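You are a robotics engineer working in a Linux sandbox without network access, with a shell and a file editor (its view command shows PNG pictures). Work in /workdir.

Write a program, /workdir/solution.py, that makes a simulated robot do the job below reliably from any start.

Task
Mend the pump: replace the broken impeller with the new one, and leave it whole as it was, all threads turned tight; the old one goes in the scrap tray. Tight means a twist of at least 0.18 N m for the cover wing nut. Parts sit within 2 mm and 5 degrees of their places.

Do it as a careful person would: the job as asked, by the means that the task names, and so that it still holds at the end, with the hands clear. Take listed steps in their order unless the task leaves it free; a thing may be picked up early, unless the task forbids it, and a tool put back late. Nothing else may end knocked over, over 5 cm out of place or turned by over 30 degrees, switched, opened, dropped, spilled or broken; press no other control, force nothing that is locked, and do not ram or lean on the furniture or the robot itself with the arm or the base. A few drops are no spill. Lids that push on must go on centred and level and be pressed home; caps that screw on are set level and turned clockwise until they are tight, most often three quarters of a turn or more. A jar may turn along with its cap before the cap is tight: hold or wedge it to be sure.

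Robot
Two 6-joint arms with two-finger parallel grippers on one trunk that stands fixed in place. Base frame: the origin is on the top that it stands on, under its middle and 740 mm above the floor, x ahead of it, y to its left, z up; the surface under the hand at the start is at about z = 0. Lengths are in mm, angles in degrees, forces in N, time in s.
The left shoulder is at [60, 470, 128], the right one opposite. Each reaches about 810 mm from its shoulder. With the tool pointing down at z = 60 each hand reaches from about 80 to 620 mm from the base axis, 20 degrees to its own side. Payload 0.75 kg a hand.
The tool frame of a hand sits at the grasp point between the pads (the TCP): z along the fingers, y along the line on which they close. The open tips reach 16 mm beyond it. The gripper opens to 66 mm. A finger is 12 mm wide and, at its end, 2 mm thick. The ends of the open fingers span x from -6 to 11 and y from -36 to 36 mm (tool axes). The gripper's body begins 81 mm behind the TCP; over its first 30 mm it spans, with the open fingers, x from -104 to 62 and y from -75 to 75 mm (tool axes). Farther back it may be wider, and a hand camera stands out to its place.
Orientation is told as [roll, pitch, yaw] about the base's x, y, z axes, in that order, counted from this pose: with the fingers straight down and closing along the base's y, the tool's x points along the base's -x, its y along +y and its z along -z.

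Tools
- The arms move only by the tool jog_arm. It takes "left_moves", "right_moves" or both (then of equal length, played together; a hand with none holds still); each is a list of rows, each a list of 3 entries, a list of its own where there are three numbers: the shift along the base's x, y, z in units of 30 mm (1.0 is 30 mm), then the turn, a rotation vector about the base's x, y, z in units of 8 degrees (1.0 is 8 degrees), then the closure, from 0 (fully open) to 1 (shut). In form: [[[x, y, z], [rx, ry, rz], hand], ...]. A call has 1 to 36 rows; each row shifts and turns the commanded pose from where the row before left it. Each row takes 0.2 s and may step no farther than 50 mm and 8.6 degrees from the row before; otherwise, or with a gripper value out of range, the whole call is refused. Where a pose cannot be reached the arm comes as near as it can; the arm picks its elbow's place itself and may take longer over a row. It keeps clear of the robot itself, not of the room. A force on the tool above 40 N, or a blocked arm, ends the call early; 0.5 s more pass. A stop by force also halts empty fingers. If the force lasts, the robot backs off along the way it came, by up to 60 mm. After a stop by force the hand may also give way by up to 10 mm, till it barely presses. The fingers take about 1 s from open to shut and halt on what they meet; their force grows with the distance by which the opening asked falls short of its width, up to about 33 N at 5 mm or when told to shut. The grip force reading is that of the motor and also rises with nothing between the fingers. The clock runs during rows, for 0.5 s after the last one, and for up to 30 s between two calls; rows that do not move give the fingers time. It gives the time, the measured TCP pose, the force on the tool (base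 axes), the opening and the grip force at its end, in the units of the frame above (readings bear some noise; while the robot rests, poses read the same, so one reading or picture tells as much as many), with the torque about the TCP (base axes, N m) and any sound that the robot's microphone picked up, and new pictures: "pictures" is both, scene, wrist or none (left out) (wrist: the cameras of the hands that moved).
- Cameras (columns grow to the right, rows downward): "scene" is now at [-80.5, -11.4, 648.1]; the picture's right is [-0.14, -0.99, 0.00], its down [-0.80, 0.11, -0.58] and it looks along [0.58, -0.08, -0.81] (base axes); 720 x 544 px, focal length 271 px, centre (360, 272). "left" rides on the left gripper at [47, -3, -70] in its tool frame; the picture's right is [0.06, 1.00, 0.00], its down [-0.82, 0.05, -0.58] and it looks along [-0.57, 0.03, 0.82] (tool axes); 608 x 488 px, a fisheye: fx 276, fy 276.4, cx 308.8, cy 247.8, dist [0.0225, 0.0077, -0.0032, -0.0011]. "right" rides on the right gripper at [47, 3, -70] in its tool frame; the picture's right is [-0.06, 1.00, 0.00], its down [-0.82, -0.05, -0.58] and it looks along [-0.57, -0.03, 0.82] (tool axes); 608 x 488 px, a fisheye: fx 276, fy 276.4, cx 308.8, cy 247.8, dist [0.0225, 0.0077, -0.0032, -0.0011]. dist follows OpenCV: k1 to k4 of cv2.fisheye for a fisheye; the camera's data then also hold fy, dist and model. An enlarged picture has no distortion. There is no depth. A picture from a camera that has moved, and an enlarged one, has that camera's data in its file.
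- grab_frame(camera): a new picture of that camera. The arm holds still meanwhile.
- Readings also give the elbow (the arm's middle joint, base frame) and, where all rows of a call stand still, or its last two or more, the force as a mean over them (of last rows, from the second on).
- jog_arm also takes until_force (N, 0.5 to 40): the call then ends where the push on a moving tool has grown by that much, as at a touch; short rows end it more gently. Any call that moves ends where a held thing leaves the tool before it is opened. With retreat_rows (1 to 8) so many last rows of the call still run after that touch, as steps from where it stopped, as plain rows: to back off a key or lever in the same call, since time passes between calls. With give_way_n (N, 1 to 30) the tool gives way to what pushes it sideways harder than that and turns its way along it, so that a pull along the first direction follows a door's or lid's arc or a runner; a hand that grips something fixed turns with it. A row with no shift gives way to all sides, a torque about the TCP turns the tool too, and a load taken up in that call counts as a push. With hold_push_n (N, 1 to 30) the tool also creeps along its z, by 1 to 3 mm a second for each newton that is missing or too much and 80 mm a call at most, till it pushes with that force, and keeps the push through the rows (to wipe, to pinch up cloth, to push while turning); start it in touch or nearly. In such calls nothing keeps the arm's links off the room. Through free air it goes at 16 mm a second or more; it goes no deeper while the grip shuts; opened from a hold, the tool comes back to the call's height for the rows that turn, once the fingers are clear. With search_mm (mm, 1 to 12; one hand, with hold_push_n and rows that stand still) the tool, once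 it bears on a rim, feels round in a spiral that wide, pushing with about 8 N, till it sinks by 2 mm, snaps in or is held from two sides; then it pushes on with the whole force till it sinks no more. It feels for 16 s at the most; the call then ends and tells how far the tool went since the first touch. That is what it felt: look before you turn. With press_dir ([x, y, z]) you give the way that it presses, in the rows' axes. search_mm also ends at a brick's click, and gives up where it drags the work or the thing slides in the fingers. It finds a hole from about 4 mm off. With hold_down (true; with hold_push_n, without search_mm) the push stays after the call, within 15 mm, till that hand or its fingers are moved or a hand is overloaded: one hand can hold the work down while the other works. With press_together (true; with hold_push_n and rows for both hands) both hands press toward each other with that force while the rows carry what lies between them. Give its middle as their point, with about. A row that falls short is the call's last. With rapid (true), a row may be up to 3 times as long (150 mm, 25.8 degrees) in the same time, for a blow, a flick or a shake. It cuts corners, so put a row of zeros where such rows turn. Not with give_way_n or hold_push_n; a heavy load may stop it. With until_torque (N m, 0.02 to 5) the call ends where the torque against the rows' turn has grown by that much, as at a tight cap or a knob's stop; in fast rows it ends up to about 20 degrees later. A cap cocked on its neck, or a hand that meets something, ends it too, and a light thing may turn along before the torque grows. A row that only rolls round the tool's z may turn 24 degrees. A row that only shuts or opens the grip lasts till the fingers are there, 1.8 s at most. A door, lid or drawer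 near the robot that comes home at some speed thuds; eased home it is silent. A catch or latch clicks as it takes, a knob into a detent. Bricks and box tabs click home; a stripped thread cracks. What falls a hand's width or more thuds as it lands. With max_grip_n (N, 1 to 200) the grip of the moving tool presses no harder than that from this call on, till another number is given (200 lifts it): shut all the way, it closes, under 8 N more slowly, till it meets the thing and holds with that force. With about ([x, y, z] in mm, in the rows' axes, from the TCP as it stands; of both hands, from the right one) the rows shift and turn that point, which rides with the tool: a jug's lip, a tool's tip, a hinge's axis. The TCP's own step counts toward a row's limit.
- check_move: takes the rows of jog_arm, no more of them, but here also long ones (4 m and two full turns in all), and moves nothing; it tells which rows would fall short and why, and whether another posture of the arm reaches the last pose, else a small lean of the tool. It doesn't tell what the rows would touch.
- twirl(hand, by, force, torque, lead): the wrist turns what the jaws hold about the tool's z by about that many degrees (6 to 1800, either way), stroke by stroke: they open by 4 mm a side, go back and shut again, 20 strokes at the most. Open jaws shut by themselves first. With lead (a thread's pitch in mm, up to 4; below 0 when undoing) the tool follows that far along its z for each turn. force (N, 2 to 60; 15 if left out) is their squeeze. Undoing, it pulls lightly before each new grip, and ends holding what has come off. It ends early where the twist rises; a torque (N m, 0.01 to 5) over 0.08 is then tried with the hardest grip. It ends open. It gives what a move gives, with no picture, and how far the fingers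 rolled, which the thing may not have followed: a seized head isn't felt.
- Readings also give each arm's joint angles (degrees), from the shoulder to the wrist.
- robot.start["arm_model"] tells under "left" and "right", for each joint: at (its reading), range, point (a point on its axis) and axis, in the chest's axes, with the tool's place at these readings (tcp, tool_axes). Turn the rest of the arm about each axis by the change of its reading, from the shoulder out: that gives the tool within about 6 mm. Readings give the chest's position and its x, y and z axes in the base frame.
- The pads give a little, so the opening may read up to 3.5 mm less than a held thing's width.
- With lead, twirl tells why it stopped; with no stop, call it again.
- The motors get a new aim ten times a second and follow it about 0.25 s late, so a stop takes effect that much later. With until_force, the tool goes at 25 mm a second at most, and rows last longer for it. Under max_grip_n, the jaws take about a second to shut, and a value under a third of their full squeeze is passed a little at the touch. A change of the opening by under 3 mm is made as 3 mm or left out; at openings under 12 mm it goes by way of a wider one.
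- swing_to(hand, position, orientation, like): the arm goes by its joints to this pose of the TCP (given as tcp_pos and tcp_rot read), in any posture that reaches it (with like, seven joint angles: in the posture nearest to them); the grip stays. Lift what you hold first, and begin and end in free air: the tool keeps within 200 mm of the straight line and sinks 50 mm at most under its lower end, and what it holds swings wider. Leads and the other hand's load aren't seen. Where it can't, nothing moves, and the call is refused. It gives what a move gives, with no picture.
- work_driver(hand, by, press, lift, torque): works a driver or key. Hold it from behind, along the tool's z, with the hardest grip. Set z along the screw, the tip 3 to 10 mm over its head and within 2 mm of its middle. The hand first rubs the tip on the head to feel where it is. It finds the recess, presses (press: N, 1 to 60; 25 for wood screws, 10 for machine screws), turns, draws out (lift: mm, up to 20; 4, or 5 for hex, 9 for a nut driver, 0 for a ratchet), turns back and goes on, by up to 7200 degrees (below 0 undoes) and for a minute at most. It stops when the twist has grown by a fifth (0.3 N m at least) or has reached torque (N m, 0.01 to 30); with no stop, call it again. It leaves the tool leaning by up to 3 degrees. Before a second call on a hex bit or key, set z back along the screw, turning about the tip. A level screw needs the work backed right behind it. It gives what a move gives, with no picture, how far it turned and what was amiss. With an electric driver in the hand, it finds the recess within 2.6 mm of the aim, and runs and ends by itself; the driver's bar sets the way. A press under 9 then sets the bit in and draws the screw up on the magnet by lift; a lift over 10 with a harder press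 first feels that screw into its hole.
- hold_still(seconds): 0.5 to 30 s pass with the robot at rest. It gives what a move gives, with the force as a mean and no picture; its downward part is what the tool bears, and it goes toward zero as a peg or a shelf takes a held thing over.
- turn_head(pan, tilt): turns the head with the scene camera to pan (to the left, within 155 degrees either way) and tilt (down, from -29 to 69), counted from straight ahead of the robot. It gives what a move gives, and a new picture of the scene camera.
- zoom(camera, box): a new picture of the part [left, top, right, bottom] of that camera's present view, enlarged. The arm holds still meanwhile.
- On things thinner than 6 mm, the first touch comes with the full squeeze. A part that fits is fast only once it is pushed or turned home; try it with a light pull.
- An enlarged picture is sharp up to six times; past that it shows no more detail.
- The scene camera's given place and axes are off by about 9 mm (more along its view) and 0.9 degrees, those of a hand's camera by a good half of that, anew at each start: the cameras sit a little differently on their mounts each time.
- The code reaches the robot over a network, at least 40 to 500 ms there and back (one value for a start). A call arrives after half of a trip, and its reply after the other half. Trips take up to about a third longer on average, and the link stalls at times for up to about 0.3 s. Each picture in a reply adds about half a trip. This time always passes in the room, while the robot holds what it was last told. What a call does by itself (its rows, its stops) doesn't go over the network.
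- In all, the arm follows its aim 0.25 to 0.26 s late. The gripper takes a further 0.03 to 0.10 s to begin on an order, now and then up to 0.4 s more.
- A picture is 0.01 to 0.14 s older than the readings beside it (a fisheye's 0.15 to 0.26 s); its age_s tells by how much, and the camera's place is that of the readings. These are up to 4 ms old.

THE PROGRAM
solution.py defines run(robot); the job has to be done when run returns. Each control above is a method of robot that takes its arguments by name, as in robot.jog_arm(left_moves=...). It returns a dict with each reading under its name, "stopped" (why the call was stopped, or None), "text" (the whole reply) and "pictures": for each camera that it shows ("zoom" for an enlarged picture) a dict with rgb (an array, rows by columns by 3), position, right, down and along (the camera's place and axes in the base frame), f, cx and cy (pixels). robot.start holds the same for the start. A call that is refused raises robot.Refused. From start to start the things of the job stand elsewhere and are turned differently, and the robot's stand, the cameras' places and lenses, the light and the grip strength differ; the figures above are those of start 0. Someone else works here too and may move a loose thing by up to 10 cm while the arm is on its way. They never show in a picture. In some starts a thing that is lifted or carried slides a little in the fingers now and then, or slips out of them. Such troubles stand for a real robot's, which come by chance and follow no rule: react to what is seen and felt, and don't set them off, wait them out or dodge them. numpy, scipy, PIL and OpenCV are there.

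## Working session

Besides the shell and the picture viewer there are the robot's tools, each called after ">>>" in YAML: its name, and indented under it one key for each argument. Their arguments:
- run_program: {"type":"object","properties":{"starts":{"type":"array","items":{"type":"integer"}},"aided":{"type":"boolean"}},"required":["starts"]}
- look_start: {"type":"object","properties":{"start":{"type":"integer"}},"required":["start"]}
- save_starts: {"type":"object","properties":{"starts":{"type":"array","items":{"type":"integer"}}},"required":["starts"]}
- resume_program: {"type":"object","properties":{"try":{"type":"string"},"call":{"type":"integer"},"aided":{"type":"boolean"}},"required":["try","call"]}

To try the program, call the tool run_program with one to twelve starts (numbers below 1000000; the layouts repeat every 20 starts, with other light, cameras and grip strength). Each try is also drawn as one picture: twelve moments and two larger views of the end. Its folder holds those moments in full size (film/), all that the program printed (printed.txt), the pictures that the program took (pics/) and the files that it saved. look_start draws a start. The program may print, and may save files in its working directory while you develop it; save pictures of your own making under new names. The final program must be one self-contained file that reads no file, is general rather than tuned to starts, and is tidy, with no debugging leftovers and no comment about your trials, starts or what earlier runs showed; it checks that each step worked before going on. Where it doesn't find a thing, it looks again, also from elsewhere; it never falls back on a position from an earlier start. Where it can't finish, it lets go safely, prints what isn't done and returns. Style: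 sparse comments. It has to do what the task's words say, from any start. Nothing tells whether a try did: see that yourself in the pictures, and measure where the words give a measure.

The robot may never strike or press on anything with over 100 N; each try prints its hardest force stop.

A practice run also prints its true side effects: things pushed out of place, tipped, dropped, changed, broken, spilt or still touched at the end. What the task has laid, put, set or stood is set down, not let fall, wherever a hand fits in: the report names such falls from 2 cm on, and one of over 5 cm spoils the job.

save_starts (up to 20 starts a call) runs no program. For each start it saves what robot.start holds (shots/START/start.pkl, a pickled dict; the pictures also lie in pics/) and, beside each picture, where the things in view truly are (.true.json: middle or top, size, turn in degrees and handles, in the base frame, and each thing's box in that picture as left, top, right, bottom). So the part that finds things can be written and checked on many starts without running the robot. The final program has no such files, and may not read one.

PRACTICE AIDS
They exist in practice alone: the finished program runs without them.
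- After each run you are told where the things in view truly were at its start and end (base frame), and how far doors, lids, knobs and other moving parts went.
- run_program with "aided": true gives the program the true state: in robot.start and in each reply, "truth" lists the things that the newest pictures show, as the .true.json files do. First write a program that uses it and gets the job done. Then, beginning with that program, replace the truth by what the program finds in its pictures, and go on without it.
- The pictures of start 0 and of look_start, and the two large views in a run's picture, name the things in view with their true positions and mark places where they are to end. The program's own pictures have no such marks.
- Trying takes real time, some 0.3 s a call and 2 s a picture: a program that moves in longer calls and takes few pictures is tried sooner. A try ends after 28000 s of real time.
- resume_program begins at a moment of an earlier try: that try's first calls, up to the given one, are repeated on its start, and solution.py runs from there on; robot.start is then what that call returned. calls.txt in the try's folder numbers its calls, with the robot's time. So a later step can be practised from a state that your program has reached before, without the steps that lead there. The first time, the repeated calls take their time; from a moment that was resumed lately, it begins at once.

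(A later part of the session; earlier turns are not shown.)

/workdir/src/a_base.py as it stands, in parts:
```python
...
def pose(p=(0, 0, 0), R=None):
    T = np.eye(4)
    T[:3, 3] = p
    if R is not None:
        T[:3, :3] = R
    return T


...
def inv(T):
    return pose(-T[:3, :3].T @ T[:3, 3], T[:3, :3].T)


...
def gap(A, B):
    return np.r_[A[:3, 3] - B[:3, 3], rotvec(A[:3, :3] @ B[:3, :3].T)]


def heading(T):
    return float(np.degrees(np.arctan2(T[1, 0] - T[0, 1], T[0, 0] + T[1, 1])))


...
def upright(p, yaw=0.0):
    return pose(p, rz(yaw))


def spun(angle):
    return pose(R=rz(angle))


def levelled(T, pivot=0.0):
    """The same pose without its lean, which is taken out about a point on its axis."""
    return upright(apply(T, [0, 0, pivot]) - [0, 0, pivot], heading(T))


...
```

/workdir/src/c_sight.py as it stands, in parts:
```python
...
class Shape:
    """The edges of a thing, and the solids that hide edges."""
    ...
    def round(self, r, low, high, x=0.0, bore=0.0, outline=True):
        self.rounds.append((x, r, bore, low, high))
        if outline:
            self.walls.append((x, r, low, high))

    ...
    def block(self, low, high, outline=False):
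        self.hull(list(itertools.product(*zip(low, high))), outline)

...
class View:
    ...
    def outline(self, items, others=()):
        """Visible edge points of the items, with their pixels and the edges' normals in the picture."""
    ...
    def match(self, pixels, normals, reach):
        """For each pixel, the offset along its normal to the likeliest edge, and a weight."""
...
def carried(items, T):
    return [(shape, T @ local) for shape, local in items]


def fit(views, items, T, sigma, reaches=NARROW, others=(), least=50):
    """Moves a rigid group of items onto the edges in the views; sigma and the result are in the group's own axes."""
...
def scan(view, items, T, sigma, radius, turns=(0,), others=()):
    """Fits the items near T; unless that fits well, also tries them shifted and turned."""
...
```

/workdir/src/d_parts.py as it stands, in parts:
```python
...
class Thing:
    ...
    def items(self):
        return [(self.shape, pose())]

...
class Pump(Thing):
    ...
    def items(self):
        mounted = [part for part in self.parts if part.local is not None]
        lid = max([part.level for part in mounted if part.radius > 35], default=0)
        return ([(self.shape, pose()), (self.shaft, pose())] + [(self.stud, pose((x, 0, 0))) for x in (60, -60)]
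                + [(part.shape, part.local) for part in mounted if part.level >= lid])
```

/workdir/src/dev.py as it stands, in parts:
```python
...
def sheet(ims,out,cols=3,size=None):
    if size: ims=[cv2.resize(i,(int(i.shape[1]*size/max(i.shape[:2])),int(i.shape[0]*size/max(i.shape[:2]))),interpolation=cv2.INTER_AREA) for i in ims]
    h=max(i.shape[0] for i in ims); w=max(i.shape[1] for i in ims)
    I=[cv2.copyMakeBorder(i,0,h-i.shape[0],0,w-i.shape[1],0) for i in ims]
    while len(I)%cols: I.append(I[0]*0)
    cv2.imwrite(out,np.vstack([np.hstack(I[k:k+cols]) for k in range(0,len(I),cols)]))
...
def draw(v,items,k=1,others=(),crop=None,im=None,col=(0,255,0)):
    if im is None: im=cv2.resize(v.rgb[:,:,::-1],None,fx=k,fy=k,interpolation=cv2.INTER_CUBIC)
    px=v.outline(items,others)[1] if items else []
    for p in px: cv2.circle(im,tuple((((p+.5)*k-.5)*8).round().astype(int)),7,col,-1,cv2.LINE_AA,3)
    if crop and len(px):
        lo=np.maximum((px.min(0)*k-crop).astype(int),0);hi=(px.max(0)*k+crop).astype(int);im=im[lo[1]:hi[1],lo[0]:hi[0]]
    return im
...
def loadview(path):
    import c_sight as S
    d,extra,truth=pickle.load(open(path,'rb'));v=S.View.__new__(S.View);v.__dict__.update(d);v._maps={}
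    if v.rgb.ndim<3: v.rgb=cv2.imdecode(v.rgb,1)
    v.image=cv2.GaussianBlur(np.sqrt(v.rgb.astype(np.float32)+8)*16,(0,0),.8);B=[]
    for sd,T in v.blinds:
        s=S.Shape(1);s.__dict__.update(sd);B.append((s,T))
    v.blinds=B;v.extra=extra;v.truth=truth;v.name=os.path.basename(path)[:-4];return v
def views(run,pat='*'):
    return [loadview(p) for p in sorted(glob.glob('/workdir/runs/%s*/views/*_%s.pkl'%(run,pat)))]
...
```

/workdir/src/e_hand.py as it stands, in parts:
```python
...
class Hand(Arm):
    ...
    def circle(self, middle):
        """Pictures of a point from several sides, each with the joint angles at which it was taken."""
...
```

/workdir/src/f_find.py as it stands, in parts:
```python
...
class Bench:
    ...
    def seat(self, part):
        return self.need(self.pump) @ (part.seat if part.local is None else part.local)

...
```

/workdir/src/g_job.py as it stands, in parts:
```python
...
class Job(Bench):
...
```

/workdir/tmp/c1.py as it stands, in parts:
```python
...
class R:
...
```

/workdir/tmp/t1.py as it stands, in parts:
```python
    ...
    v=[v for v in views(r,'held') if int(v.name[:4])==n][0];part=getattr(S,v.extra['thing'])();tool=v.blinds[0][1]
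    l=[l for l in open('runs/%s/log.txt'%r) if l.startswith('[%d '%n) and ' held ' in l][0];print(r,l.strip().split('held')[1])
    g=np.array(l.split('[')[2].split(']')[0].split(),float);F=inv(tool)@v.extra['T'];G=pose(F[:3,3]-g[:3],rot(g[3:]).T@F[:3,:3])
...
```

```bash
cd /workdir && cat src/a_base.py src/b_arm.py src/x_dev.py src/y_run.py
```

```text
import itertools
import time

import cv2
import numpy as np
from scipy.optimize import least_squares
from scipy.spatial import ConvexHull
from scipy.spatial.transform import Rotation as Rot

DOWN = np.diag([-1.0, 1.0, -1.0])
JOINTS = [0, 1, 3, 4, 5, 6]
GOOD, SURE = 0.55, 0.8
NARROW, WIDE = (3, 2, 1.2, 0.8, 0.5), (7, 4.5, 3, 2, 1.2, 0.8, 0.5)
PICTURE_AGE = 0.35


class Failed(Exception):
    pass


class Stopped(Failed):
    pass


def norm(v):
    return float(np.linalg.norm(v))


def unit(v):
    return np.asarray(v, float) / (norm(v) + 1e-12)


def wrap(angle, period=360.0):
    return (angle + period / 2) % period - period / 2


def rot(vector):
    return cv2.Rodrigues(np.radians(np.asarray(vector, float)))[0]


def rotvec(R):
    return Rot.from_matrix(R).as_rotvec(degrees=True)


def rz(angle):
    return rot([0, 0, angle])


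def turn_onto(a, b):
    axis = np.cross(unit(a), unit(b))
    return rot(unit(axis) * np.degrees(np.arctan2(norm(axis), unit(a) @ unit(b))))


def pose(p=(0, 0, 0), R=None):
    T = np.eye(4)
    T[:3, 3] = p
    if R is not None:
        T[:3, :3] = R
    return T


def up(dz):
    return pose((0, 0, dz))


def inv(T):
    return pose(-T[:3, :3].T @ T[:3, 3], T[:3, :3].T)


def apply(T, points):
    return np.asarray(points, float) @ T[:3, :3].T + T[:3, 3]


def nudge(x):
    return pose(x[:3], rot(x[3:]))


def gap(A, B):
    return np.r_[A[:3, 3] - B[:3, 3], rotvec(A[:3, :3] @ B[:3, :3].T)]


def heading(T):
    return float(np.degrees(np.arctan2(T[1, 0] - T[0, 1], T[0, 0] + T[1, 1])))


def lean(T):
    return float(np.degrees(np.arccos(np.clip(T[2, 2], -1, 1))))


def upright(p, yaw=0.0):
    return pose(p, rz(yaw))


def spun(angle):
    return pose(R=rz(angle))


def levelled(T, pivot=0.0):
    """The same pose without its lean, which is taken out about a point on its axis."""
    return upright(apply(T, [0, 0, pivot]) - [0, 0, pivot], heading(T))


def nearest_rotation(M):
    u, _, v = np.linalg.svd(M)
    return u @ v


from a_base import *

class Chain:
    def __init__(self, model, chest):
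        self.at = np.array(model['at'])[JOINTS]
        self.points = np.array(model['point'])[JOINTS] + chest
        self.axes = np.array([unit(model['axis'][j]) for j in JOINTS])
        self.home = pose(np.array(model['tcp']) + chest, nearest_rotation(np.array(model['tool_axes']).T))

    def walk(self, q):
        T, axes, points = np.eye(4), [], []
        for axis, point, angle in zip(self.axes, self.points, q - self.at):
            axes.append(T[:3, :3] @ axis)
            points.append(apply(T, point))
            R = rot(axis * angle)
            T = T @ pose(point - R @ point, R)
        return T @ self.home, np.array(axes), np.array(points)

    def forward(self, q):
        return self.walk(q)[0]

    def jacobian(self, q, tip=(0, 0, 0)):
        T, axes, points = self.walk(q)
        return np.vstack([np.radians(np.cross(axes, apply(T, tip) - points).T), axes.T])

    def inverse(self, T, q):
        q, weight = np.array(q, float), np.array([1, 1, 1, 5, 5, 5.0])
        for _ in range(40):
            J = self.jacobian(q) * weight[:, None]
            step = np.linalg.solve(J.T @ J + 0.005 * np.eye(6), J.T @ (weight * gap(T, self.forward(q))))
            q += step * min(1, 20 / (np.abs(step).max() + 1e-9))
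            if np.abs(step).max() < 2e-3:
                break
        return q


def tool_pose(spec):
    """A spec is [x, y, z, lean about x, lean about y, yaw]; its yaw counts whole turns."""
    return pose(spec[:3], rot([spec[3], spec[4], 0]) @ rz(spec[5]) @ DOWN)


def tool_spec(T, near_yaw):
    tilt = turn_onto([0, 0, -1], T[:3, 2])
    yaw = heading(tilt.T @ T[:3, :3] @ DOWN)
    return np.r_[T[:3, 3], rotvec(tilt)[:2], near_yaw + wrap(yaw - near_yaw)]


def above(spec, height):
    return np.r_[spec[:2], spec[2] + height, spec[3:]]


class Arm:
    """One arm, driven by joint angles with its sag and friction fed forward."""

    JITTER = np.array([0.06, 0.12, 0.15, 0.11, 0.17, 0.14])
    STIFFNESS = np.array([2.3, 3.8, 6.4, 0.9, 1.5, 0.3])
    REACH = 601.0
    ROLL = 168.0

    def __init__(self, link, side):
        self.link, self.side = link, side
        start = link.robot.start
        self.chain = Chain(start['arm_model'][side], np.array([0, 0, round(start['chest position'][2])]))
        self.sign = np.sign(self.chain.axes[0, 2])
        self.shoulder = self.chain.points[1]
        self.offsets, self.base = np.zeros(6), np.zeros(3)
        self.read(start)
        self.aim, self.opening = None, 66
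        self.extra_sag, self.extra_friction = np.zeros(6), np.zeros(6)

    def read(self, reply):
        R = Rot.from_euler('xyz', reply[self.side + '_tcp_rot'], degrees=True).as_matrix()
        self.reported = pose(reply[self.side + '_tcp_pos'], R @ DOWN)
        angles = np.array(reply[self.side + '_joint angles'])[JOINTS]
        fine = np.linalg.solve(self._normal(angles), self._weighted(angles).T @ (
            gap(self.reported, self.chain.forward(angles)) * [10, 10, 10, 25, 25, 25]))
        self.q = angles + fine
        self.width = reply[self.side + '_gripper_width']
        self.force = np.array(reply.get(self.side + '_mean force', reply[self.side + '_ft_force']))
        self.moment = np.array(reply[self.side + '_moment'])

    def _weighted(self, q):
        return self.chain.jacobian(q) * np.array([10, 10, 10, 25, 25, 25.0])[:, None]

    def _normal(self, q):
        J = self._weighted(q)
        return J.T @ J + 400 * np.eye(6)

    def tool(self, q=None):
        return pose(self.base) @ self.chain.forward((self.q if q is None else q) + self.offsets)

    def spec(self, q=None):
        q = self.q if q is None else q
        return tool_spec(self.tool(q), self.sign * (q[0] - q[5]))

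    def bearing(self, p):
        """The yaw at which the wrist's roll is in the middle of its range, with the tool over p."""
        d = np.asarray(p)[:2] - (self.shoulder + self.base)[:2]
        return float(np.degrees(np.arctan2(d[1], d[0])))

    def stretch(self, spec):
        T = tool_pose(spec)
        wrist = self.chain.walk(self.q)[2][4]
        return norm(apply(T, [0, 0, -norm(wrist - self.chain.forward(self.q)[:3, 3])]) - self.base - self.shoulder)

    def solve(self, spec, seed=None):
        seed = np.array(self.q if seed is None else seed)
        seed[0] = self.sign * self.bearing(spec)
        seed[5] = seed[0] - self.sign * spec[5]
        seed[2] = max(seed[2], 30)
        return self.chain.inverse(pose(-self.base) @ tool_pose(spec), seed + self.offsets) - self.offsets

    def reaches(self, spec, margin=0.0):
        if self.stretch(spec) > 612:
            return False
        q = self.solve(spec)
        points = self.chain.walk(q)[2]
        return (norm(gap(self.tool(q), tool_pose(spec))) < 0.3 and norm(points[4] - points[1]) < self.REACH - margin
                and q[2] > 12 and abs(q[5]) < self.ROLL + 3 and -100 < q[4] < 123 and -95 < q[1] < 66)

    def within_reach(self, spec):
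        """The same place, with the tool leaning outward as far as the arm's length asks for."""
        out = rz(self.bearing(spec)) @ [0, -1, 0]
        for angle in range(0, 41, 2):
            leaning = np.asarray(spec, float) + np.r_[0, 0, 0, angle * out[:2], 0]
            if self.stretch(leaning) < self.REACH:
                return leaning
        raise Failed('the %s arm does not reach that far' % self.side)

    def aim_for(self, q, sense=0.0):
        """The joints' aims at which the arm comes to rest at q; sense is the way in which each joint goes there."""
        T, _, points = self.chain.walk(q)
        elbow, wrist, tip = ([points[2], points[4], T[:3, 3]] - points[1]) @ rz(self.sign * q[0])[:, 0] / 1000
        sag = [0, -0.78 * elbow - 1.78 * wrist - 0.71 * tip, -0.38, 0, 0.8 * (wrist - tip), 0]
        friction = [0.18, 0.47 + 1.54 * wrist, 0.45, 0.17, 0.22, 0.2]
        return q + sag + self.extra_sag + sense * (friction + self.extra_friction)

    def order(self, name, aim, **arguments):
        self.aim = None
        stopped = self.link.call(name, **arguments)['stopped']
        if stopped:
            raise Stopped(stopped)
        self.aim = aim

    def jump(self, aims):
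        T = self.chain.forward(aims)
        self.order('swing_to', T, hand=self.side, position=T[:3, 3].tolist(), like=np.insert(aims, 2, 0).tolist(),
                   orientation=Rot.from_matrix(T[:3, :3] @ DOWN).as_euler('xyz', degrees=True).tolist())

    def play(self, poses):
        """Sends the poses as rows."""
        if self.aim is None:
            self.ease()
        poses = [self.aim] + poses
        steps = [gap(B, A) for A, B in zip(poses, poses[1:])] + [np.zeros(6)]
        rows = [[(d[:3] / 30).tolist(), (d[3:] / 8).tolist(), max(0.0, 1 - float(self.opening) / 66)] for d in steps]
        for k in range(0, len(rows), 36):
            self.order('jog_arm', poses[:k + 37][-1], **{self.side + '_moves': rows[k:k + 36]},
                       rapid=len(rows) > 1, pictures='none')

    def jaws(self, width):
        self.opening = width
        self.play([])

    def go(self, *specs):
        """A quick, rough move along straight lines."""
        here, q, poses = self.spec(), self.q, []
        for spec in specs:
            d = spec - here
            n = int(max(norm(d[:3]) / 28, norm(d[3:]) / 18)) + 1
            for k in range(1, n + 1):
                last, q = q, self.solve(here + d * k / n, q)
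                poses.append(self.chain.forward(self.aim_for(q, np.clip(5 * (q - last), -1, 1))))
            here = here + d
        self.play(poses + poses[-1:])

    def shift(self, q, learn=False):
        """An exact move by the joints; those with nowhere to go rest in the middle of their friction."""
        sense = np.sign(q - self.q) * (np.abs(q - self.q) > 0.02)
        before = self.q
        self.jump(self.aim_for(q, sense))
        if learn:
            note('trim', q - before, self.q - q, self.extra_sag[1:3], self.extra_friction[1:3])
            short = 0.1 * np.clip(q - self.q, -0.4, 0.4)
            self.extra_sag += short * np.abs(sense)
            self.extra_friction += short * sense

    def move(self, spec):
        self.shift(self.solve(self.within_reach(spec)))

    def glide(self, spec):
        """An exact and straight move: the friction is taken up first, so that all joints start together."""
        here, spec, sense = self.spec(), self.within_reach(spec), np.zeros(6)
        n = int(norm(spec[:3] - here[:3]) / 20) + 1
        for k in range(1, n + 1):
            q = self.solve(here + (spec - here) * k / n)
            last, sense = sense, np.clip(5 * (q - self.q), -1, 1)
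            if np.abs(sense - last)[1:3].max() > 0.8:
                self.jump(self.aim_for(self.q, 0.8 * sense))
            self.jump(self.aim_for(q, sense))

    def settle(self, spec, tip=(0, 0, 0), within=(0.4, 1.0, 0.7, 1.0), tries=10):
        """Trims the pose with as few joints as help; within: sideways, height, lean, yaw."""
        goal = tool_pose(spec) @ pose(tip)
        scale, astray = np.array(within, float)[[0, 0, 1, 2, 2, 3]], 0
        for k in range(tries + 1):
            e = gap(goal, self.tool() @ pose(tip)) / scale
            miss = max(norm(e[:2]), abs(e[2]), norm(e[3:5]), abs(e[5]))
            astray += norm(e[:3] * scale[:3]) > 5
            if astray > 3:
                raise Failed('the %s arm is held back' % self.side)
            if miss < 1 + 0.06 * k or k == tries:
                self.trims = k
                note('settled', k, e * scale)
                return miss
            J = self.chain.jacobian(self.q + self.offsets, tip) / scale[:, None]
            noise = ((J * self.JITTER) ** 2).sum(0)
            best, step = np.inf, None
            for use in itertools.product((False, True), repeat=6):
                use = np.array(use)
                if use.any():
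                    x = np.zeros(6)
                    x[use] = np.linalg.solve(J[:, use].T @ J[:, use] + 0.004 * np.eye(use.sum()), J[:, use].T @ e)
                    cost = ((e - J @ x) ** 2).sum() + noise[use].sum() + 0.004 * x @ x
                    if cost < best:
                        best, step = cost, x
            self.shift(self.q + step, learn=True)

    def bear(self, force, turn=0.0, tip=(0, 0, 0)):
        """Pulls up with this force (presses down if it is negative) and turns the last joint, counter-clockwise seen
        from above. Returns the share by which the tool has yielded, 1 being as far as in free air."""
        lever, height = np.degrees(self.chain.jacobian(self.q + self.offsets, tip)[2]) / 1000, self.spec()[2]
        effort, spin = force * lever / self.STIFFNESS, np.r_[np.zeros(5), -self.sign * turn]
        self.jump(self.aim_for(self.q + spin, np.clip(10 * lever * np.sign(force) + spin, -1, 1)) + effort)
        return (self.spec()[2] - height) / (1000 * np.radians(lever) @ effort) if force else 0.0

    def roll(self, turn):
        self.bear(0, turn)

    def ease(self):
        self.bear(0)

import pickle, os, time
np.set_printoptions(suppress=True, linewidth=200, precision=2)
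DEV = dict(n=0, t=0.0, views=[], truth=None)


def note(*a):
    with open('log.txt', 'a') as f:
        print('[%d %.0f]' % (DEV['n'], DEV['t']), *a, file=f)


class Spy:
    def __init__(self, robot, start=None):
        self._robot, self.start = robot, start or robot.start

    def __getstate__(self):
        return {'start': self.start}

    def __getattr__(self, name):
        if name.startswith('_'):
        thing = getattr(self._robot, name)
        if name == 'Refused':
            return thing

        def call(**k):
            DEV['n'] += 1
            r = thing(**k)
            DEV['t'] = r.get('t', DEV['t'])
            DEV['last'] = r
            if r.get('truth'):
                DEV['truth'] = r['truth']
            if r.get('stopped'):
                note('STOPPED', name, r['stopped'])
            for line in r.get('text', '').split('\n'):
                if line and 'stops so far' not in line and 'joints allow' not in line and 'of its own' not in line and not line.startswith(('t:', 'left_', 'right_', 'chest', 'head', 'taken', 'stopped')):
                    note('TEXT', line[:200], r.get('heard'))
            return r
        return call


def keep(tag, view, **extra):
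    os.makedirs('views', exist_ok=True)
    d = dict(view.__dict__)
    d.pop('image'), d.pop('_maps')
    d['blinds'] = [(s.__dict__, T) for s, T in d['blinds']]
    d['rgb'] = cv2.imencode('.jpg', d['rgb'], [cv2.IMWRITE_JPEG_QUALITY, 96])[1]
    pickle.dump((d, extra, DEV['truth']), open('views/%04d_%s.pkl' % (DEV['n'], tag), 'wb'))
    return view


class _P(pickle.Pickler):
    def persistent_id(self, o):
        if isinstance(o, type) and globals().get(o.__name__) is o and o.__module__ == Spy.__module__:
            return o.__name__


class _U(pickle.Unpickler):
    def persistent_load(self, name):
        return globals()[name]


def checkpoint(tag, state):
    _P(open('ck_%s.pkl' % tag, 'wb'), 2).dump((DEV['n'], state))
    note('CHECKPOINT', tag)


def restore(path):
    DEV['n'], state = _U(open(path, 'rb')).load()
    return state


def run(robot):
    t0 = time.time()
    if RESUME:
        job, k = restore(RESUME); job.link.robot._robot = robot
        for h in job.hands: h.read(robot.start)
    else:
        job, k = Job(Spy(robot)), 0
    steps = job.steps(); bad = None
    for k in range(k, min(len(steps), UNTIL)):
        note('STEP', k, steps[k][0], 'wall %.0f' % (time.time() - t0))
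        if not job.persist(*steps[k][1:], tries=TRIES):
            bad = steps[k][0]; break
        checkpoint('%02d' % (k + 1), (job, k + 1))
    if bad: print('Not done:', bad)
    if FINISH:
        if bad: job.persist(lambda _: job.recover(), None, 2)
        job.persist(job.finish, None, 3)
    note('END wall %.0f' % (time.time() - t0))
```

```bash
cd /workdir && sed -n 384,392p runs/038_start61/calls.txt | cut -c1-330; sed -n 408,414p runs/038_start61/calls.txt | cut -c1-330; cat > tmp/v1.py <<'E'
from c1 import *
ims=[]
j=Job(R(0))
import glob
def one(run,name): return loadview(glob.glob('runs/%s/views/%s*'%(run,name))[0])
v=one('038_start61','0385_pump');ims.append(draw(v,[]))
v=one('038_start54','0535_pump');ims.append(draw(v,carried([(j.pump.shape,pose())],v.extra['T'])))
v=one('038_start54','0519_pump');ims.append(draw(v,carried([(j.pump.shape,pose())],v.extra['T'])))
v=one('038_start66','0710_stud');ims.append(draw(v,[(j.pump.stud,v.extra['T'])]))
v=one('038_start75','0733_stud');ims.append(draw(v,[(j.pump.stud,v.extra['T'])]))
v=one('038_start75','0592_stud');ims.append(draw(v,[(j.pump.stud,v.extra['T'])]))
sheet(ims,'tmp/a.jpg',3,620)
E
python3 tmp/v1.py
```

```text
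384 596.6 s swing_to
385 597.2 s grab_frame
386 599.1 s swing_to
387 600.3 s swing_to
388 601.4 s swing_to
389 602.4 s swing_to
390 603.4 s swing_to
391 604.4 s swing_to
392 605.5 s swing_to
408 626.7 s grab_frame
409 628.6 s swing_to
410 629.6 s swing_to
411 630.6 s swing_to
412 631.7 s swing_to
413 632.7 s swing_to
414 633.9 s jog_arm
```

View /workdir/tmp/a.jpg

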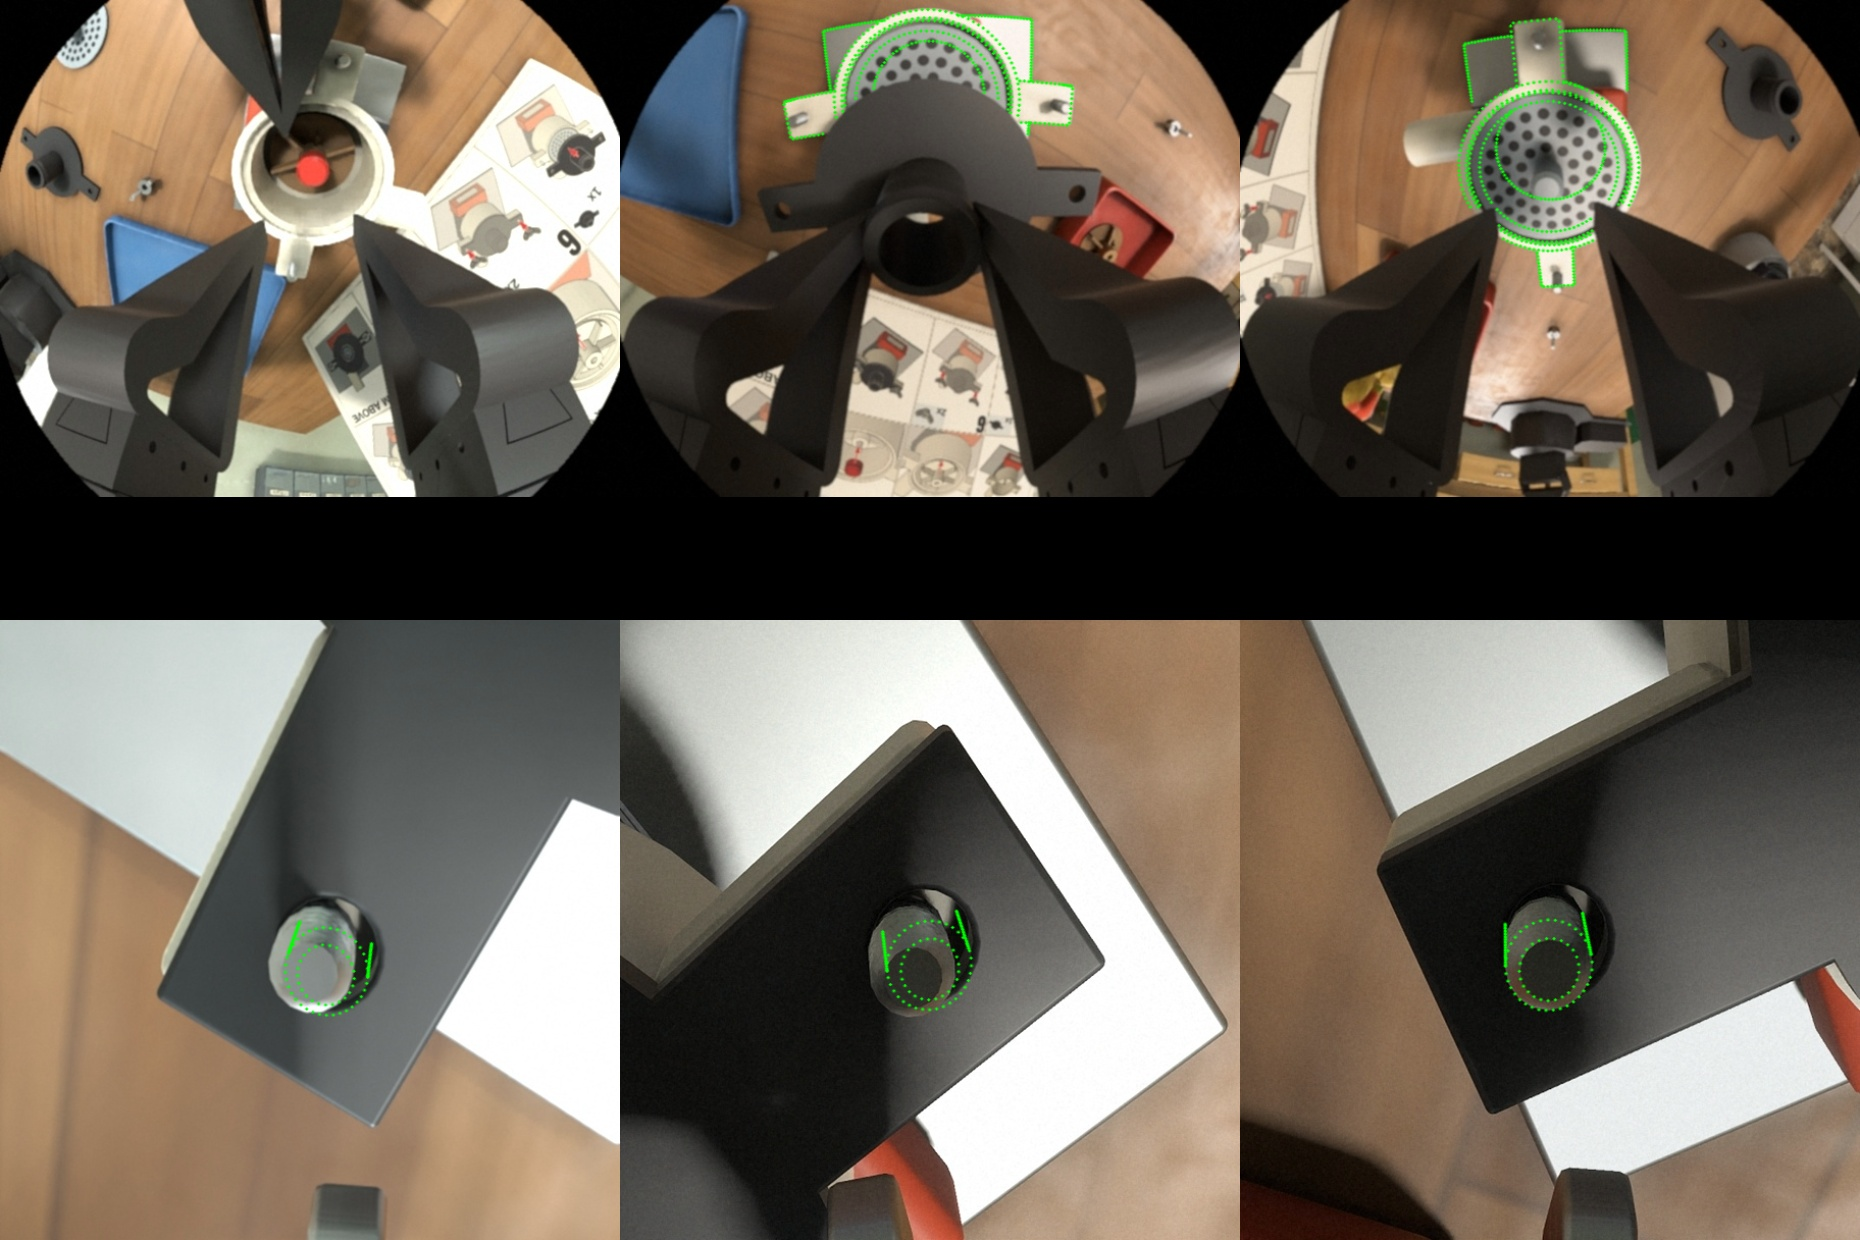

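```bash
cd /workdir && cat > tmp/v1.py <<'E'
from c1 import *
import glob
j=Job(R(0))
def one(run,name): return loadview(glob.glob('runs/%s/views/%s*'%(run,name))[0])
ims=[]
j.cap.local=j.cap.seat;j.new.local=j.new.seat;j.old.local=None;j.cover.local=None
for n in j.nuts:n.local=None
for run,name in (('038_start54','0535_pump'),('038_start54','0519_pump')):
    v=one(run,name);T=v.extra['T'];items=j.pump.items()
    pts,px,nn=v.outline(carried(items,T));off,w=v.match(px,nn,2.0);hit=(abs(off)<.9)&(w>0)
    im=cv2.resize(v.rgb[:,:,::-1],None,fx=4,fy=4,interpolation=cv2.INTER_CUBIC)
    for p,h in zip(px,hit): cv2.circle(im,tuple((((p+.5)*4-.5)).round().astype(int)),2,(0,255,0) if h else (0,0,255),-1)
    lo=np.maximum(px.min(0)*4-30,0).astype(int);hi=(px.max(0)*4+30).astype(int);ims.append(im[lo[1]:hi[1],lo[0]:hi[0]]);print(hit.mean(),len(hit))
sheet(ims,'tmp/a.jpg',2,950)
j.cover.local=j.cover.seat
for r in sorted(glob.glob('runs/03[68]_*')):
    out=[]
    for v in views(r[5:],'stud'):
        T=v.extra['T'];cov=[(j.cover.shape,T@pose((-60,0,105)))]
        blk=Shape(1);blk.block((-12,-10,105),(12,10,110));cov=[(blk,T)]
        fs=[fit([v],[(j.pump.stud,pose())],pose((x,y,0))@T,[1,1]+[.01]*4,(0.8,.5,.4),cov) for x in (0,-.9,.9) for y in (0,-.9,.9)]
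        b=max(fs,key=quality);out.append('%.2f->%.2f %s'%(v.extra['quality'],b.quality,gap(b.T,T)[:2].round(2)))
    print(r[5:],*out)
E
python3 tmp/v1.py
```

```text
0.5568181818181818 792
0.6361464968152867 1256
036_start21 0.87->0.86 [-0. -0.] 0.56->0.87 [-0.92 -0.08]
036_start43 0.87->0.87 [-0.  0.] 0.88->0.86 [ 0. -0.]
036_start44 0.61->0.91 [-0.    1.06] 0.52->0.87 [1.04 0.11]
036_start47 0.90->0.89 [-0.  0.] 0.88->0.88 [ 0. -0.]
036_start48 0.90->0.87 [ 0. -0.] 0.67->0.89 [-0.68 -0.28]
036_start49 0.90->0.91 [0.01 0.01] 0.59->0.86 [-0.15  0.59]
036_start50 0.66->0.93 [-0.07  0.59] 0.89->0.89 [ 0. -0.]
036_start51 0.47->0.89 [ 1.13 -0.21] 0.90->0.89 [-0.  0.]
036_start52 0.88->0.87 [ 0. -0.] 0.88->0.88 [0. 0.]
036_start53 0.63->0.72 [0.26 0.23] 0.41->0.88 [1.31 0.87]
036_start54
036_start57 0.89->0.88 [-0.01 -0.01]
038_start54 0.68->0.92 [-0.01  0.74] 0.82->0.82 [ 0. -0.]
038_start55 0.85->0.83 [ 0. -0.] 0.86->0.87 [0. 0.]
038_start56 0.90->0.90 [0. 0.] 0.93->0.93 [ 0. -0.]
038_start57
038_start58 0.90->0.89 [0. 0.] 0.89->0.88 [-0.  0.]
038_start59 0.83->0.82 [-0. -0.] 0.89->0.89 [0. 0.]
038_start60 0.91->0.91 [-0.  0.] 0.89->0.89 [ 0. -0.]
038_start61 0.86->0.86 [-0.  0.] 0.89->0.89 [-0.  0.]
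038_start62 0.85->0.84 [-0.  0.] 0.91->0.90 [-0. -0.]
038_start65 0.86->0.87 [-0.  0.] 0.86->0.86 [-0.  0.]
038_start66 0.86->0.85 [ 0. -0.] 0.41->0.85 [1.15 0.11]
038_start75 0.89->0.89 [ 0. -0.] 0.37->0.86 [1.08 0.64]
```

View /workdir/tmp/a.jpg

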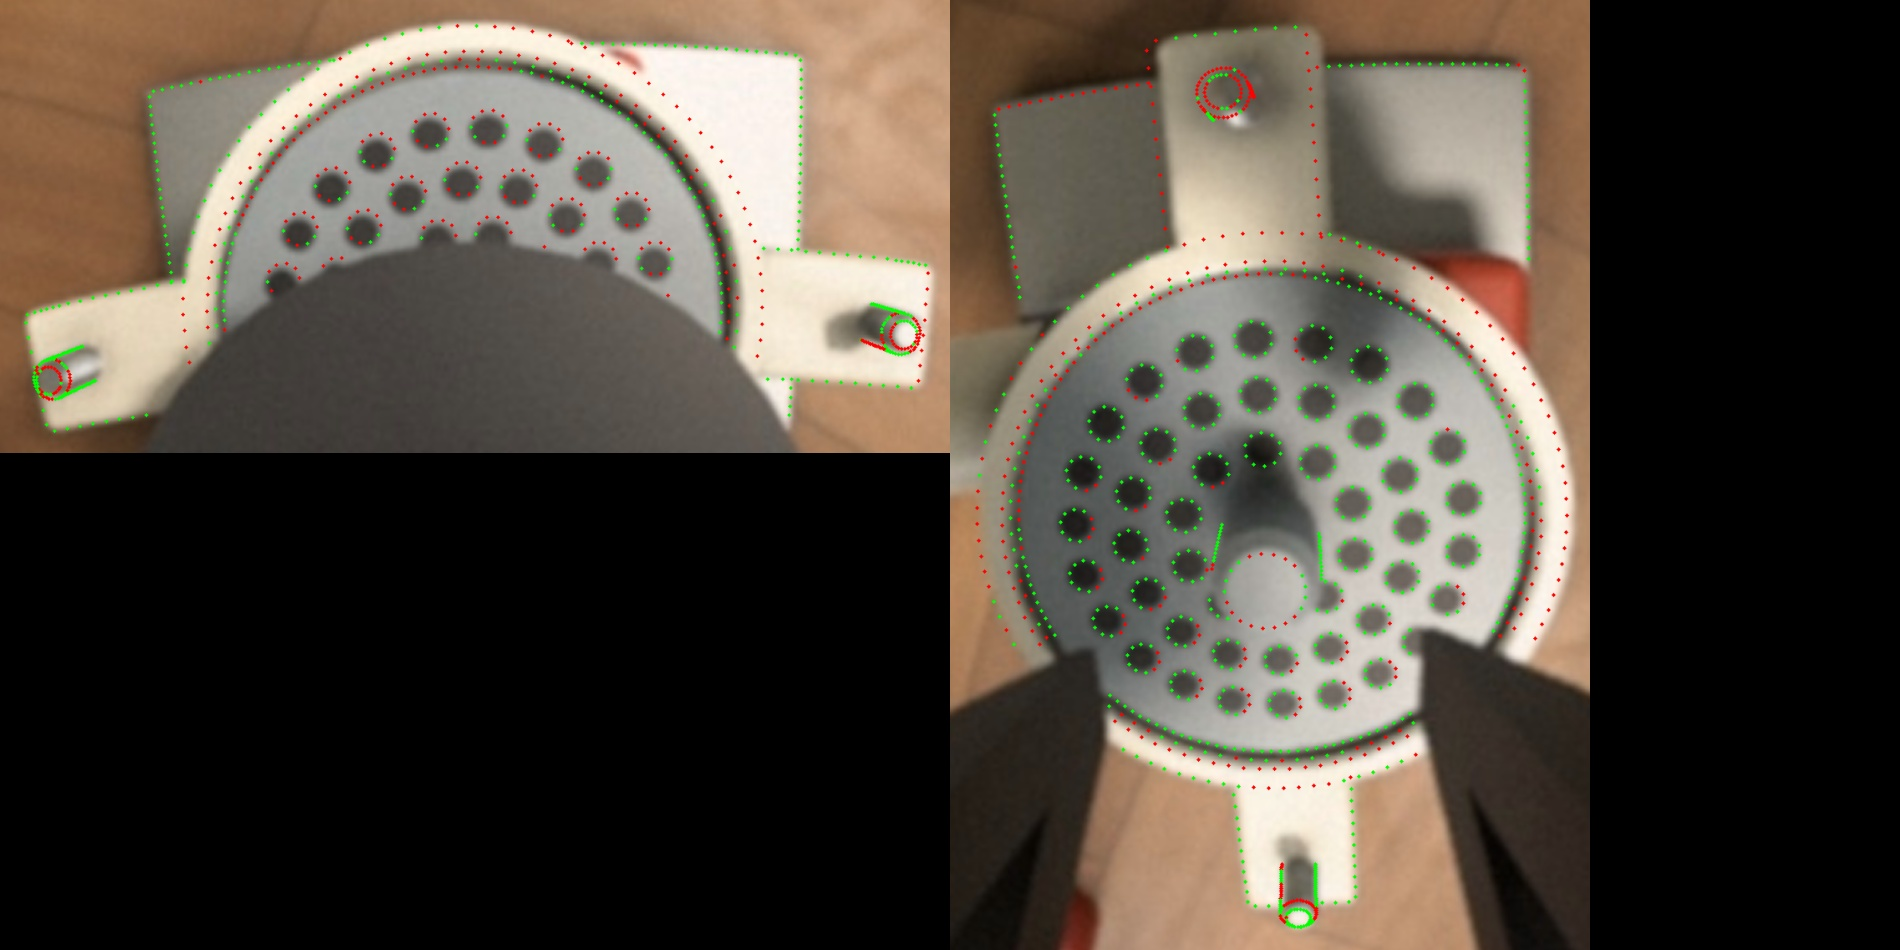

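```bash
cd /workdir && cat > tmp/v2.py <<'E'
from c1 import *
import glob,re
from multiprocessing import Pool
def one(r,n,tag): return loadview('%s/views/%04d_%s.pkl'%(r,n,tag))
def work(r):
    j=Job(R(0));out=[]
    j.old.local=None
    for p in j.parts:p.local=None
    for line in open(r+'/log.txt'):
        m=re.match(r'\[(\d+) \d+\] seated ([a-z ]+) \[',line)
        if not m: continue
        n=int(m[1]);part=[p for p in j.parts if p.name==m[2]][0]
        vp,vq=one(r,n-1,'pump'),one(r,n,'part');T=vq.extra['T'];P0=vp.extra['T']
        part.local=None
        vp.blinds.append((part.shape,T))
        f=scan(vp,j.pump.items(),upright(P0[:3,3]*[1,1,0],heading(P0)),[4,4,1,.3,.3,3],14,(0,-4,4,-8,8))
        loc=inv(levelled(f.T,105))@T;loc0=inv(levelled(P0,105))@T
        out.append('%s %.2f>%.2f %s %s'%(part.name[:4],vp.extra['quality'],f.quality,gap(loc0,part.seat)[:3].round(1),gap(loc,part.seat)[:3].round(1)))
        part.local=part.seat@spun(heading(loc))
    return r[5:]+' '+' | '.join(out[2:] if len(sys.argv)>1 else out[:2])
with Pool(6) as p:
    for s in p.map(work,sorted(glob.glob('runs/03[68]_*'))): print(re.sub(' +',' ',s))
E
python3 tmp/v2.py x; python3 tmp/v2.py | head -12
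```

```text
036_start21 lint 0.81>0.71 [-0. -0. -0.3] [-0.1 0.3 -0.8] | cove 0.75>0.80 [ 0. 0. -0.7] [ 0.1 0.8 -1.4]
036_start43 lint 0.71>0.68 [ 0.3 -0.1 -0.8] [-0.6 0.5 -1.7] | cove 0.70>0.77 [-0. -0.1 0.1] [-0.6 0.5 -1.1]
036_start44 lint 0.76>0.69 [-0.2 -0. -0.8] [-0.2 -0.4 -1.3] | cove 0.74>0.79 [-0.3 -0. -0.6] [-1.1 0. -1.2]
036_start47 lint 0.84>0.75 [-0.1 0.1 -0.7] [-0.5 0.1 -0.9] | cove 0.79>0.84 [-0.3 -0.4 -0.3] [-0.2 -0.6 -0.6]
036_start48 lint 0.75>0.68 [ 0.1 -0.2 -0.4] [-0.8 -0.3 -0.9] | cove 0.74>0.83 [ 0.1 -0.1 -0.6] [-0. -0.1 -1.8]
036_start49 lint 0.74>0.70 [-0.2 0. -0.4] [-0.9 0. -0.6] | cove 0.73>0.68 [-0.4 0.1 -0.2] [-1.2 -0. -0.4]
036_start50 lint 0.75>0.68 [ 0.1 -0. -0.2] [ 0.3 0.1 -0.7] | cove 0.81>0.84 [-0.1 -0.3 -0.4] [ 0.7 -0.3 -0.5]
036_start51 lint 0.75>0.66 [ 0. -0.1 -0.6] [ 0.6 -0.1 -1.2] | cove 0.66>0.80 [-0.3 -0.4 0. ] [-0.2 -0.7 -0.6]
036_start52 lint 0.73>0.65 [ 0.1 0.2 -0.8] [-0.4 0.4 -1.2] | cove 0.82>0.70 [ 0.2 -0.1 -0.4] [ 0.1 -0.2 -0.6]
036_start53 lint 0.87>0.77 [-0.1 0.1 -0.4] [-0.2 0. -0.6] | cove 0.74>0.83 [-0.4 0. -0.3] [-1. 0.3 -0.6]
036_start54 
036_start57 lint 0.76>0.77 [-0. -0. -0.2] [-0.1 -0.4 -0.9] | cove 0.81>0.83 [-0.2 0. 0.1] [-0.6 -0.2 -0.4]
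038_start54 lint 0.64>0.62 [ 0.1 -0.3 -0.6] [-0. 0.6 -1.3] | cove 0.72>0.74 [ 0.3 -0.2 -0.6] [ 1. 0.1 -1.4]
038_start55 lint 0.81>0.68 [ 0. 0.2 -0.1] [-0.1 0.3 -0.5] | cove 0.76>0.82 [ 0.2 0.3 -0.5] [ 0.4 0.6 -0.7]
038_start56 lint 0.83>0.74 [ 0.6 -0.5 -1.4] [ 0.5 -0.7 -1.4] | cove 0.80>0.86 [ 0.1 0.1 -0.6] [ 0.5 0.3 -0.7]
038_start57 lint 0.76>0.71 [-0. -0.1 -0.2] [ 0.1 0.2 -0.7]
038_start58 lint 0.82>0.71 [ 0.1 0. -0.3] [ 0.5 0. -0.4] | cove 0.83>0.77 [-0.2 0. 0.1] [-0.2 0.1 -0.1]
038_start59 lint 0.83>0.75 [-0.2 0.2 -0.6] [-0.2 0.3 -1. ] | cove 0.79>0.86 [-0.4 -0. -0.9] [-0.6 -0.3 -1.1]
038_start60 lint 0.74>0.74 [-0.2 0.1 -0.3] [ 0.3 0.8 -0.8] | cove 0.81>0.84 [-0.4 -0.4 -0.7] [ 0.1 -0.2 -1. ]
038_start61 lint 0.78>0.73 [-0. -0.3 -0.3] [-0.1 -0.5 -0.9] | cove 0.78>0.79 [-0.2 0.2 -0.1] [-0.3 0.9 -0.9]
038_start62 lint 0.62>0.74 [-0.1 0.3 -0.5] [-0.7 0.8 -0.7] | cove 0.74>0.71 [0.2 0.2 0.1] [-0.2 0.6 -0.1]
038_start65 lint 0.83>0.75 [ 0.4 -0.1 0.3] [ 0.6 -0.3 -0.1] | cove 0.77>0.84 [0.1 0.6 0.6] [-0.4 -0.1 0.5]
038_start66 lint 0.79>0.81 [-0. 0.3 -0.9] [-0.2 0.8 -1.2] | cove 0.73>0.87 [-0.2 0.4 -0.3] [-0.8 0.8 -0.9]
038_start75 lint 0.80>0.74 [ 0.1 -0.1 -0.4] [ 0.6 -0.4 -0.8] | cove 0.80>0.86 [ 0. -0.3 -0.1] [ 0.6 -0.3 -0.1]
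036_start21 new 0.78>0.73 [ 0.1 -0.4 0.5] [ 0.2 -0.5 0.7] | red 0.80>0.80 [ 0.1 -0.4 0.8] [ 0.2 -0.4 0.7]
036_start43 new 0.68>0.70 [ 0.6 -0.3 -0.2] [ 0.7 -0.3 -0.1] | red 0.77>0.78 [ 0.7 -0.1 -0.5] [ 0.7 -0. -0.6]
036_start44 new 0.74>0.73 [-0.6 0. -0.1] [-0.8 0. 0.1] | red 0.77>0.76 [-0.7 0.2 0.2] [-0.8 0.2 0.2]
036_start47 new 0.80>0.79 [ 0.2 0.1 -0.6] [ 0.2 0.1 -0.5] | red 0.75>0.76 [-0.3 -0.3 -0.3] [-0.4 -0.2 -0.4]
036_start48 new 0.74>0.73 [0.3 0.1 0.3] [0.3 0.2 0.3] | red 0.74>0.76 [ 0.3 -0.1 -0.5] [ 0.4 -0.1 -0.6]
036_start49 new 0.70>0.72 [-0.1 0.2 0.3] [-0.1 0.2 0.4] | red 0.80>0.79 [-0.9 -0. -1.1] [-0.9 -0.1 -1.1]
036_start50 new 0.72>0.74 [ 0.5 -0.1 0.1] [ 0.7 -0.1 0.3] | red 0.80>0.81 [0.3 0.2 0.2] [0.2 0.2 0.1]
036_start51 new 0.68>0.69 [0.5 0.1 0.1] [0.6 0.1 0.3] | red 0.73>0.75 [-0.3 -0.3 -0.5] [-0.4 -0.3 -0.6]
036_start52 new 0.65>0.70 [ 0.5 -0. -0.1] [ 0.6 -0.1 0.1] | red 0.74>0.74 [ 0.6 0.2 -0.5] [ 0.6 0.2 -0.5]
036_start53 new 0.77>0.79 [-0.4 -0.7 -0.1] [-0.4 -0.7 -0.1] | red 0.84>0.84 [-0.3 0.1 0.3] [-0.3 0.1 0.3]
036_start54 
036_start57 new 0.74>0.77 [-0.6 0.7 0.7] [-0.6 0.8 0.9] | red 0.79>0.80 [-0.3 0. 0.2] [-0.3 -0. 0.1]
```

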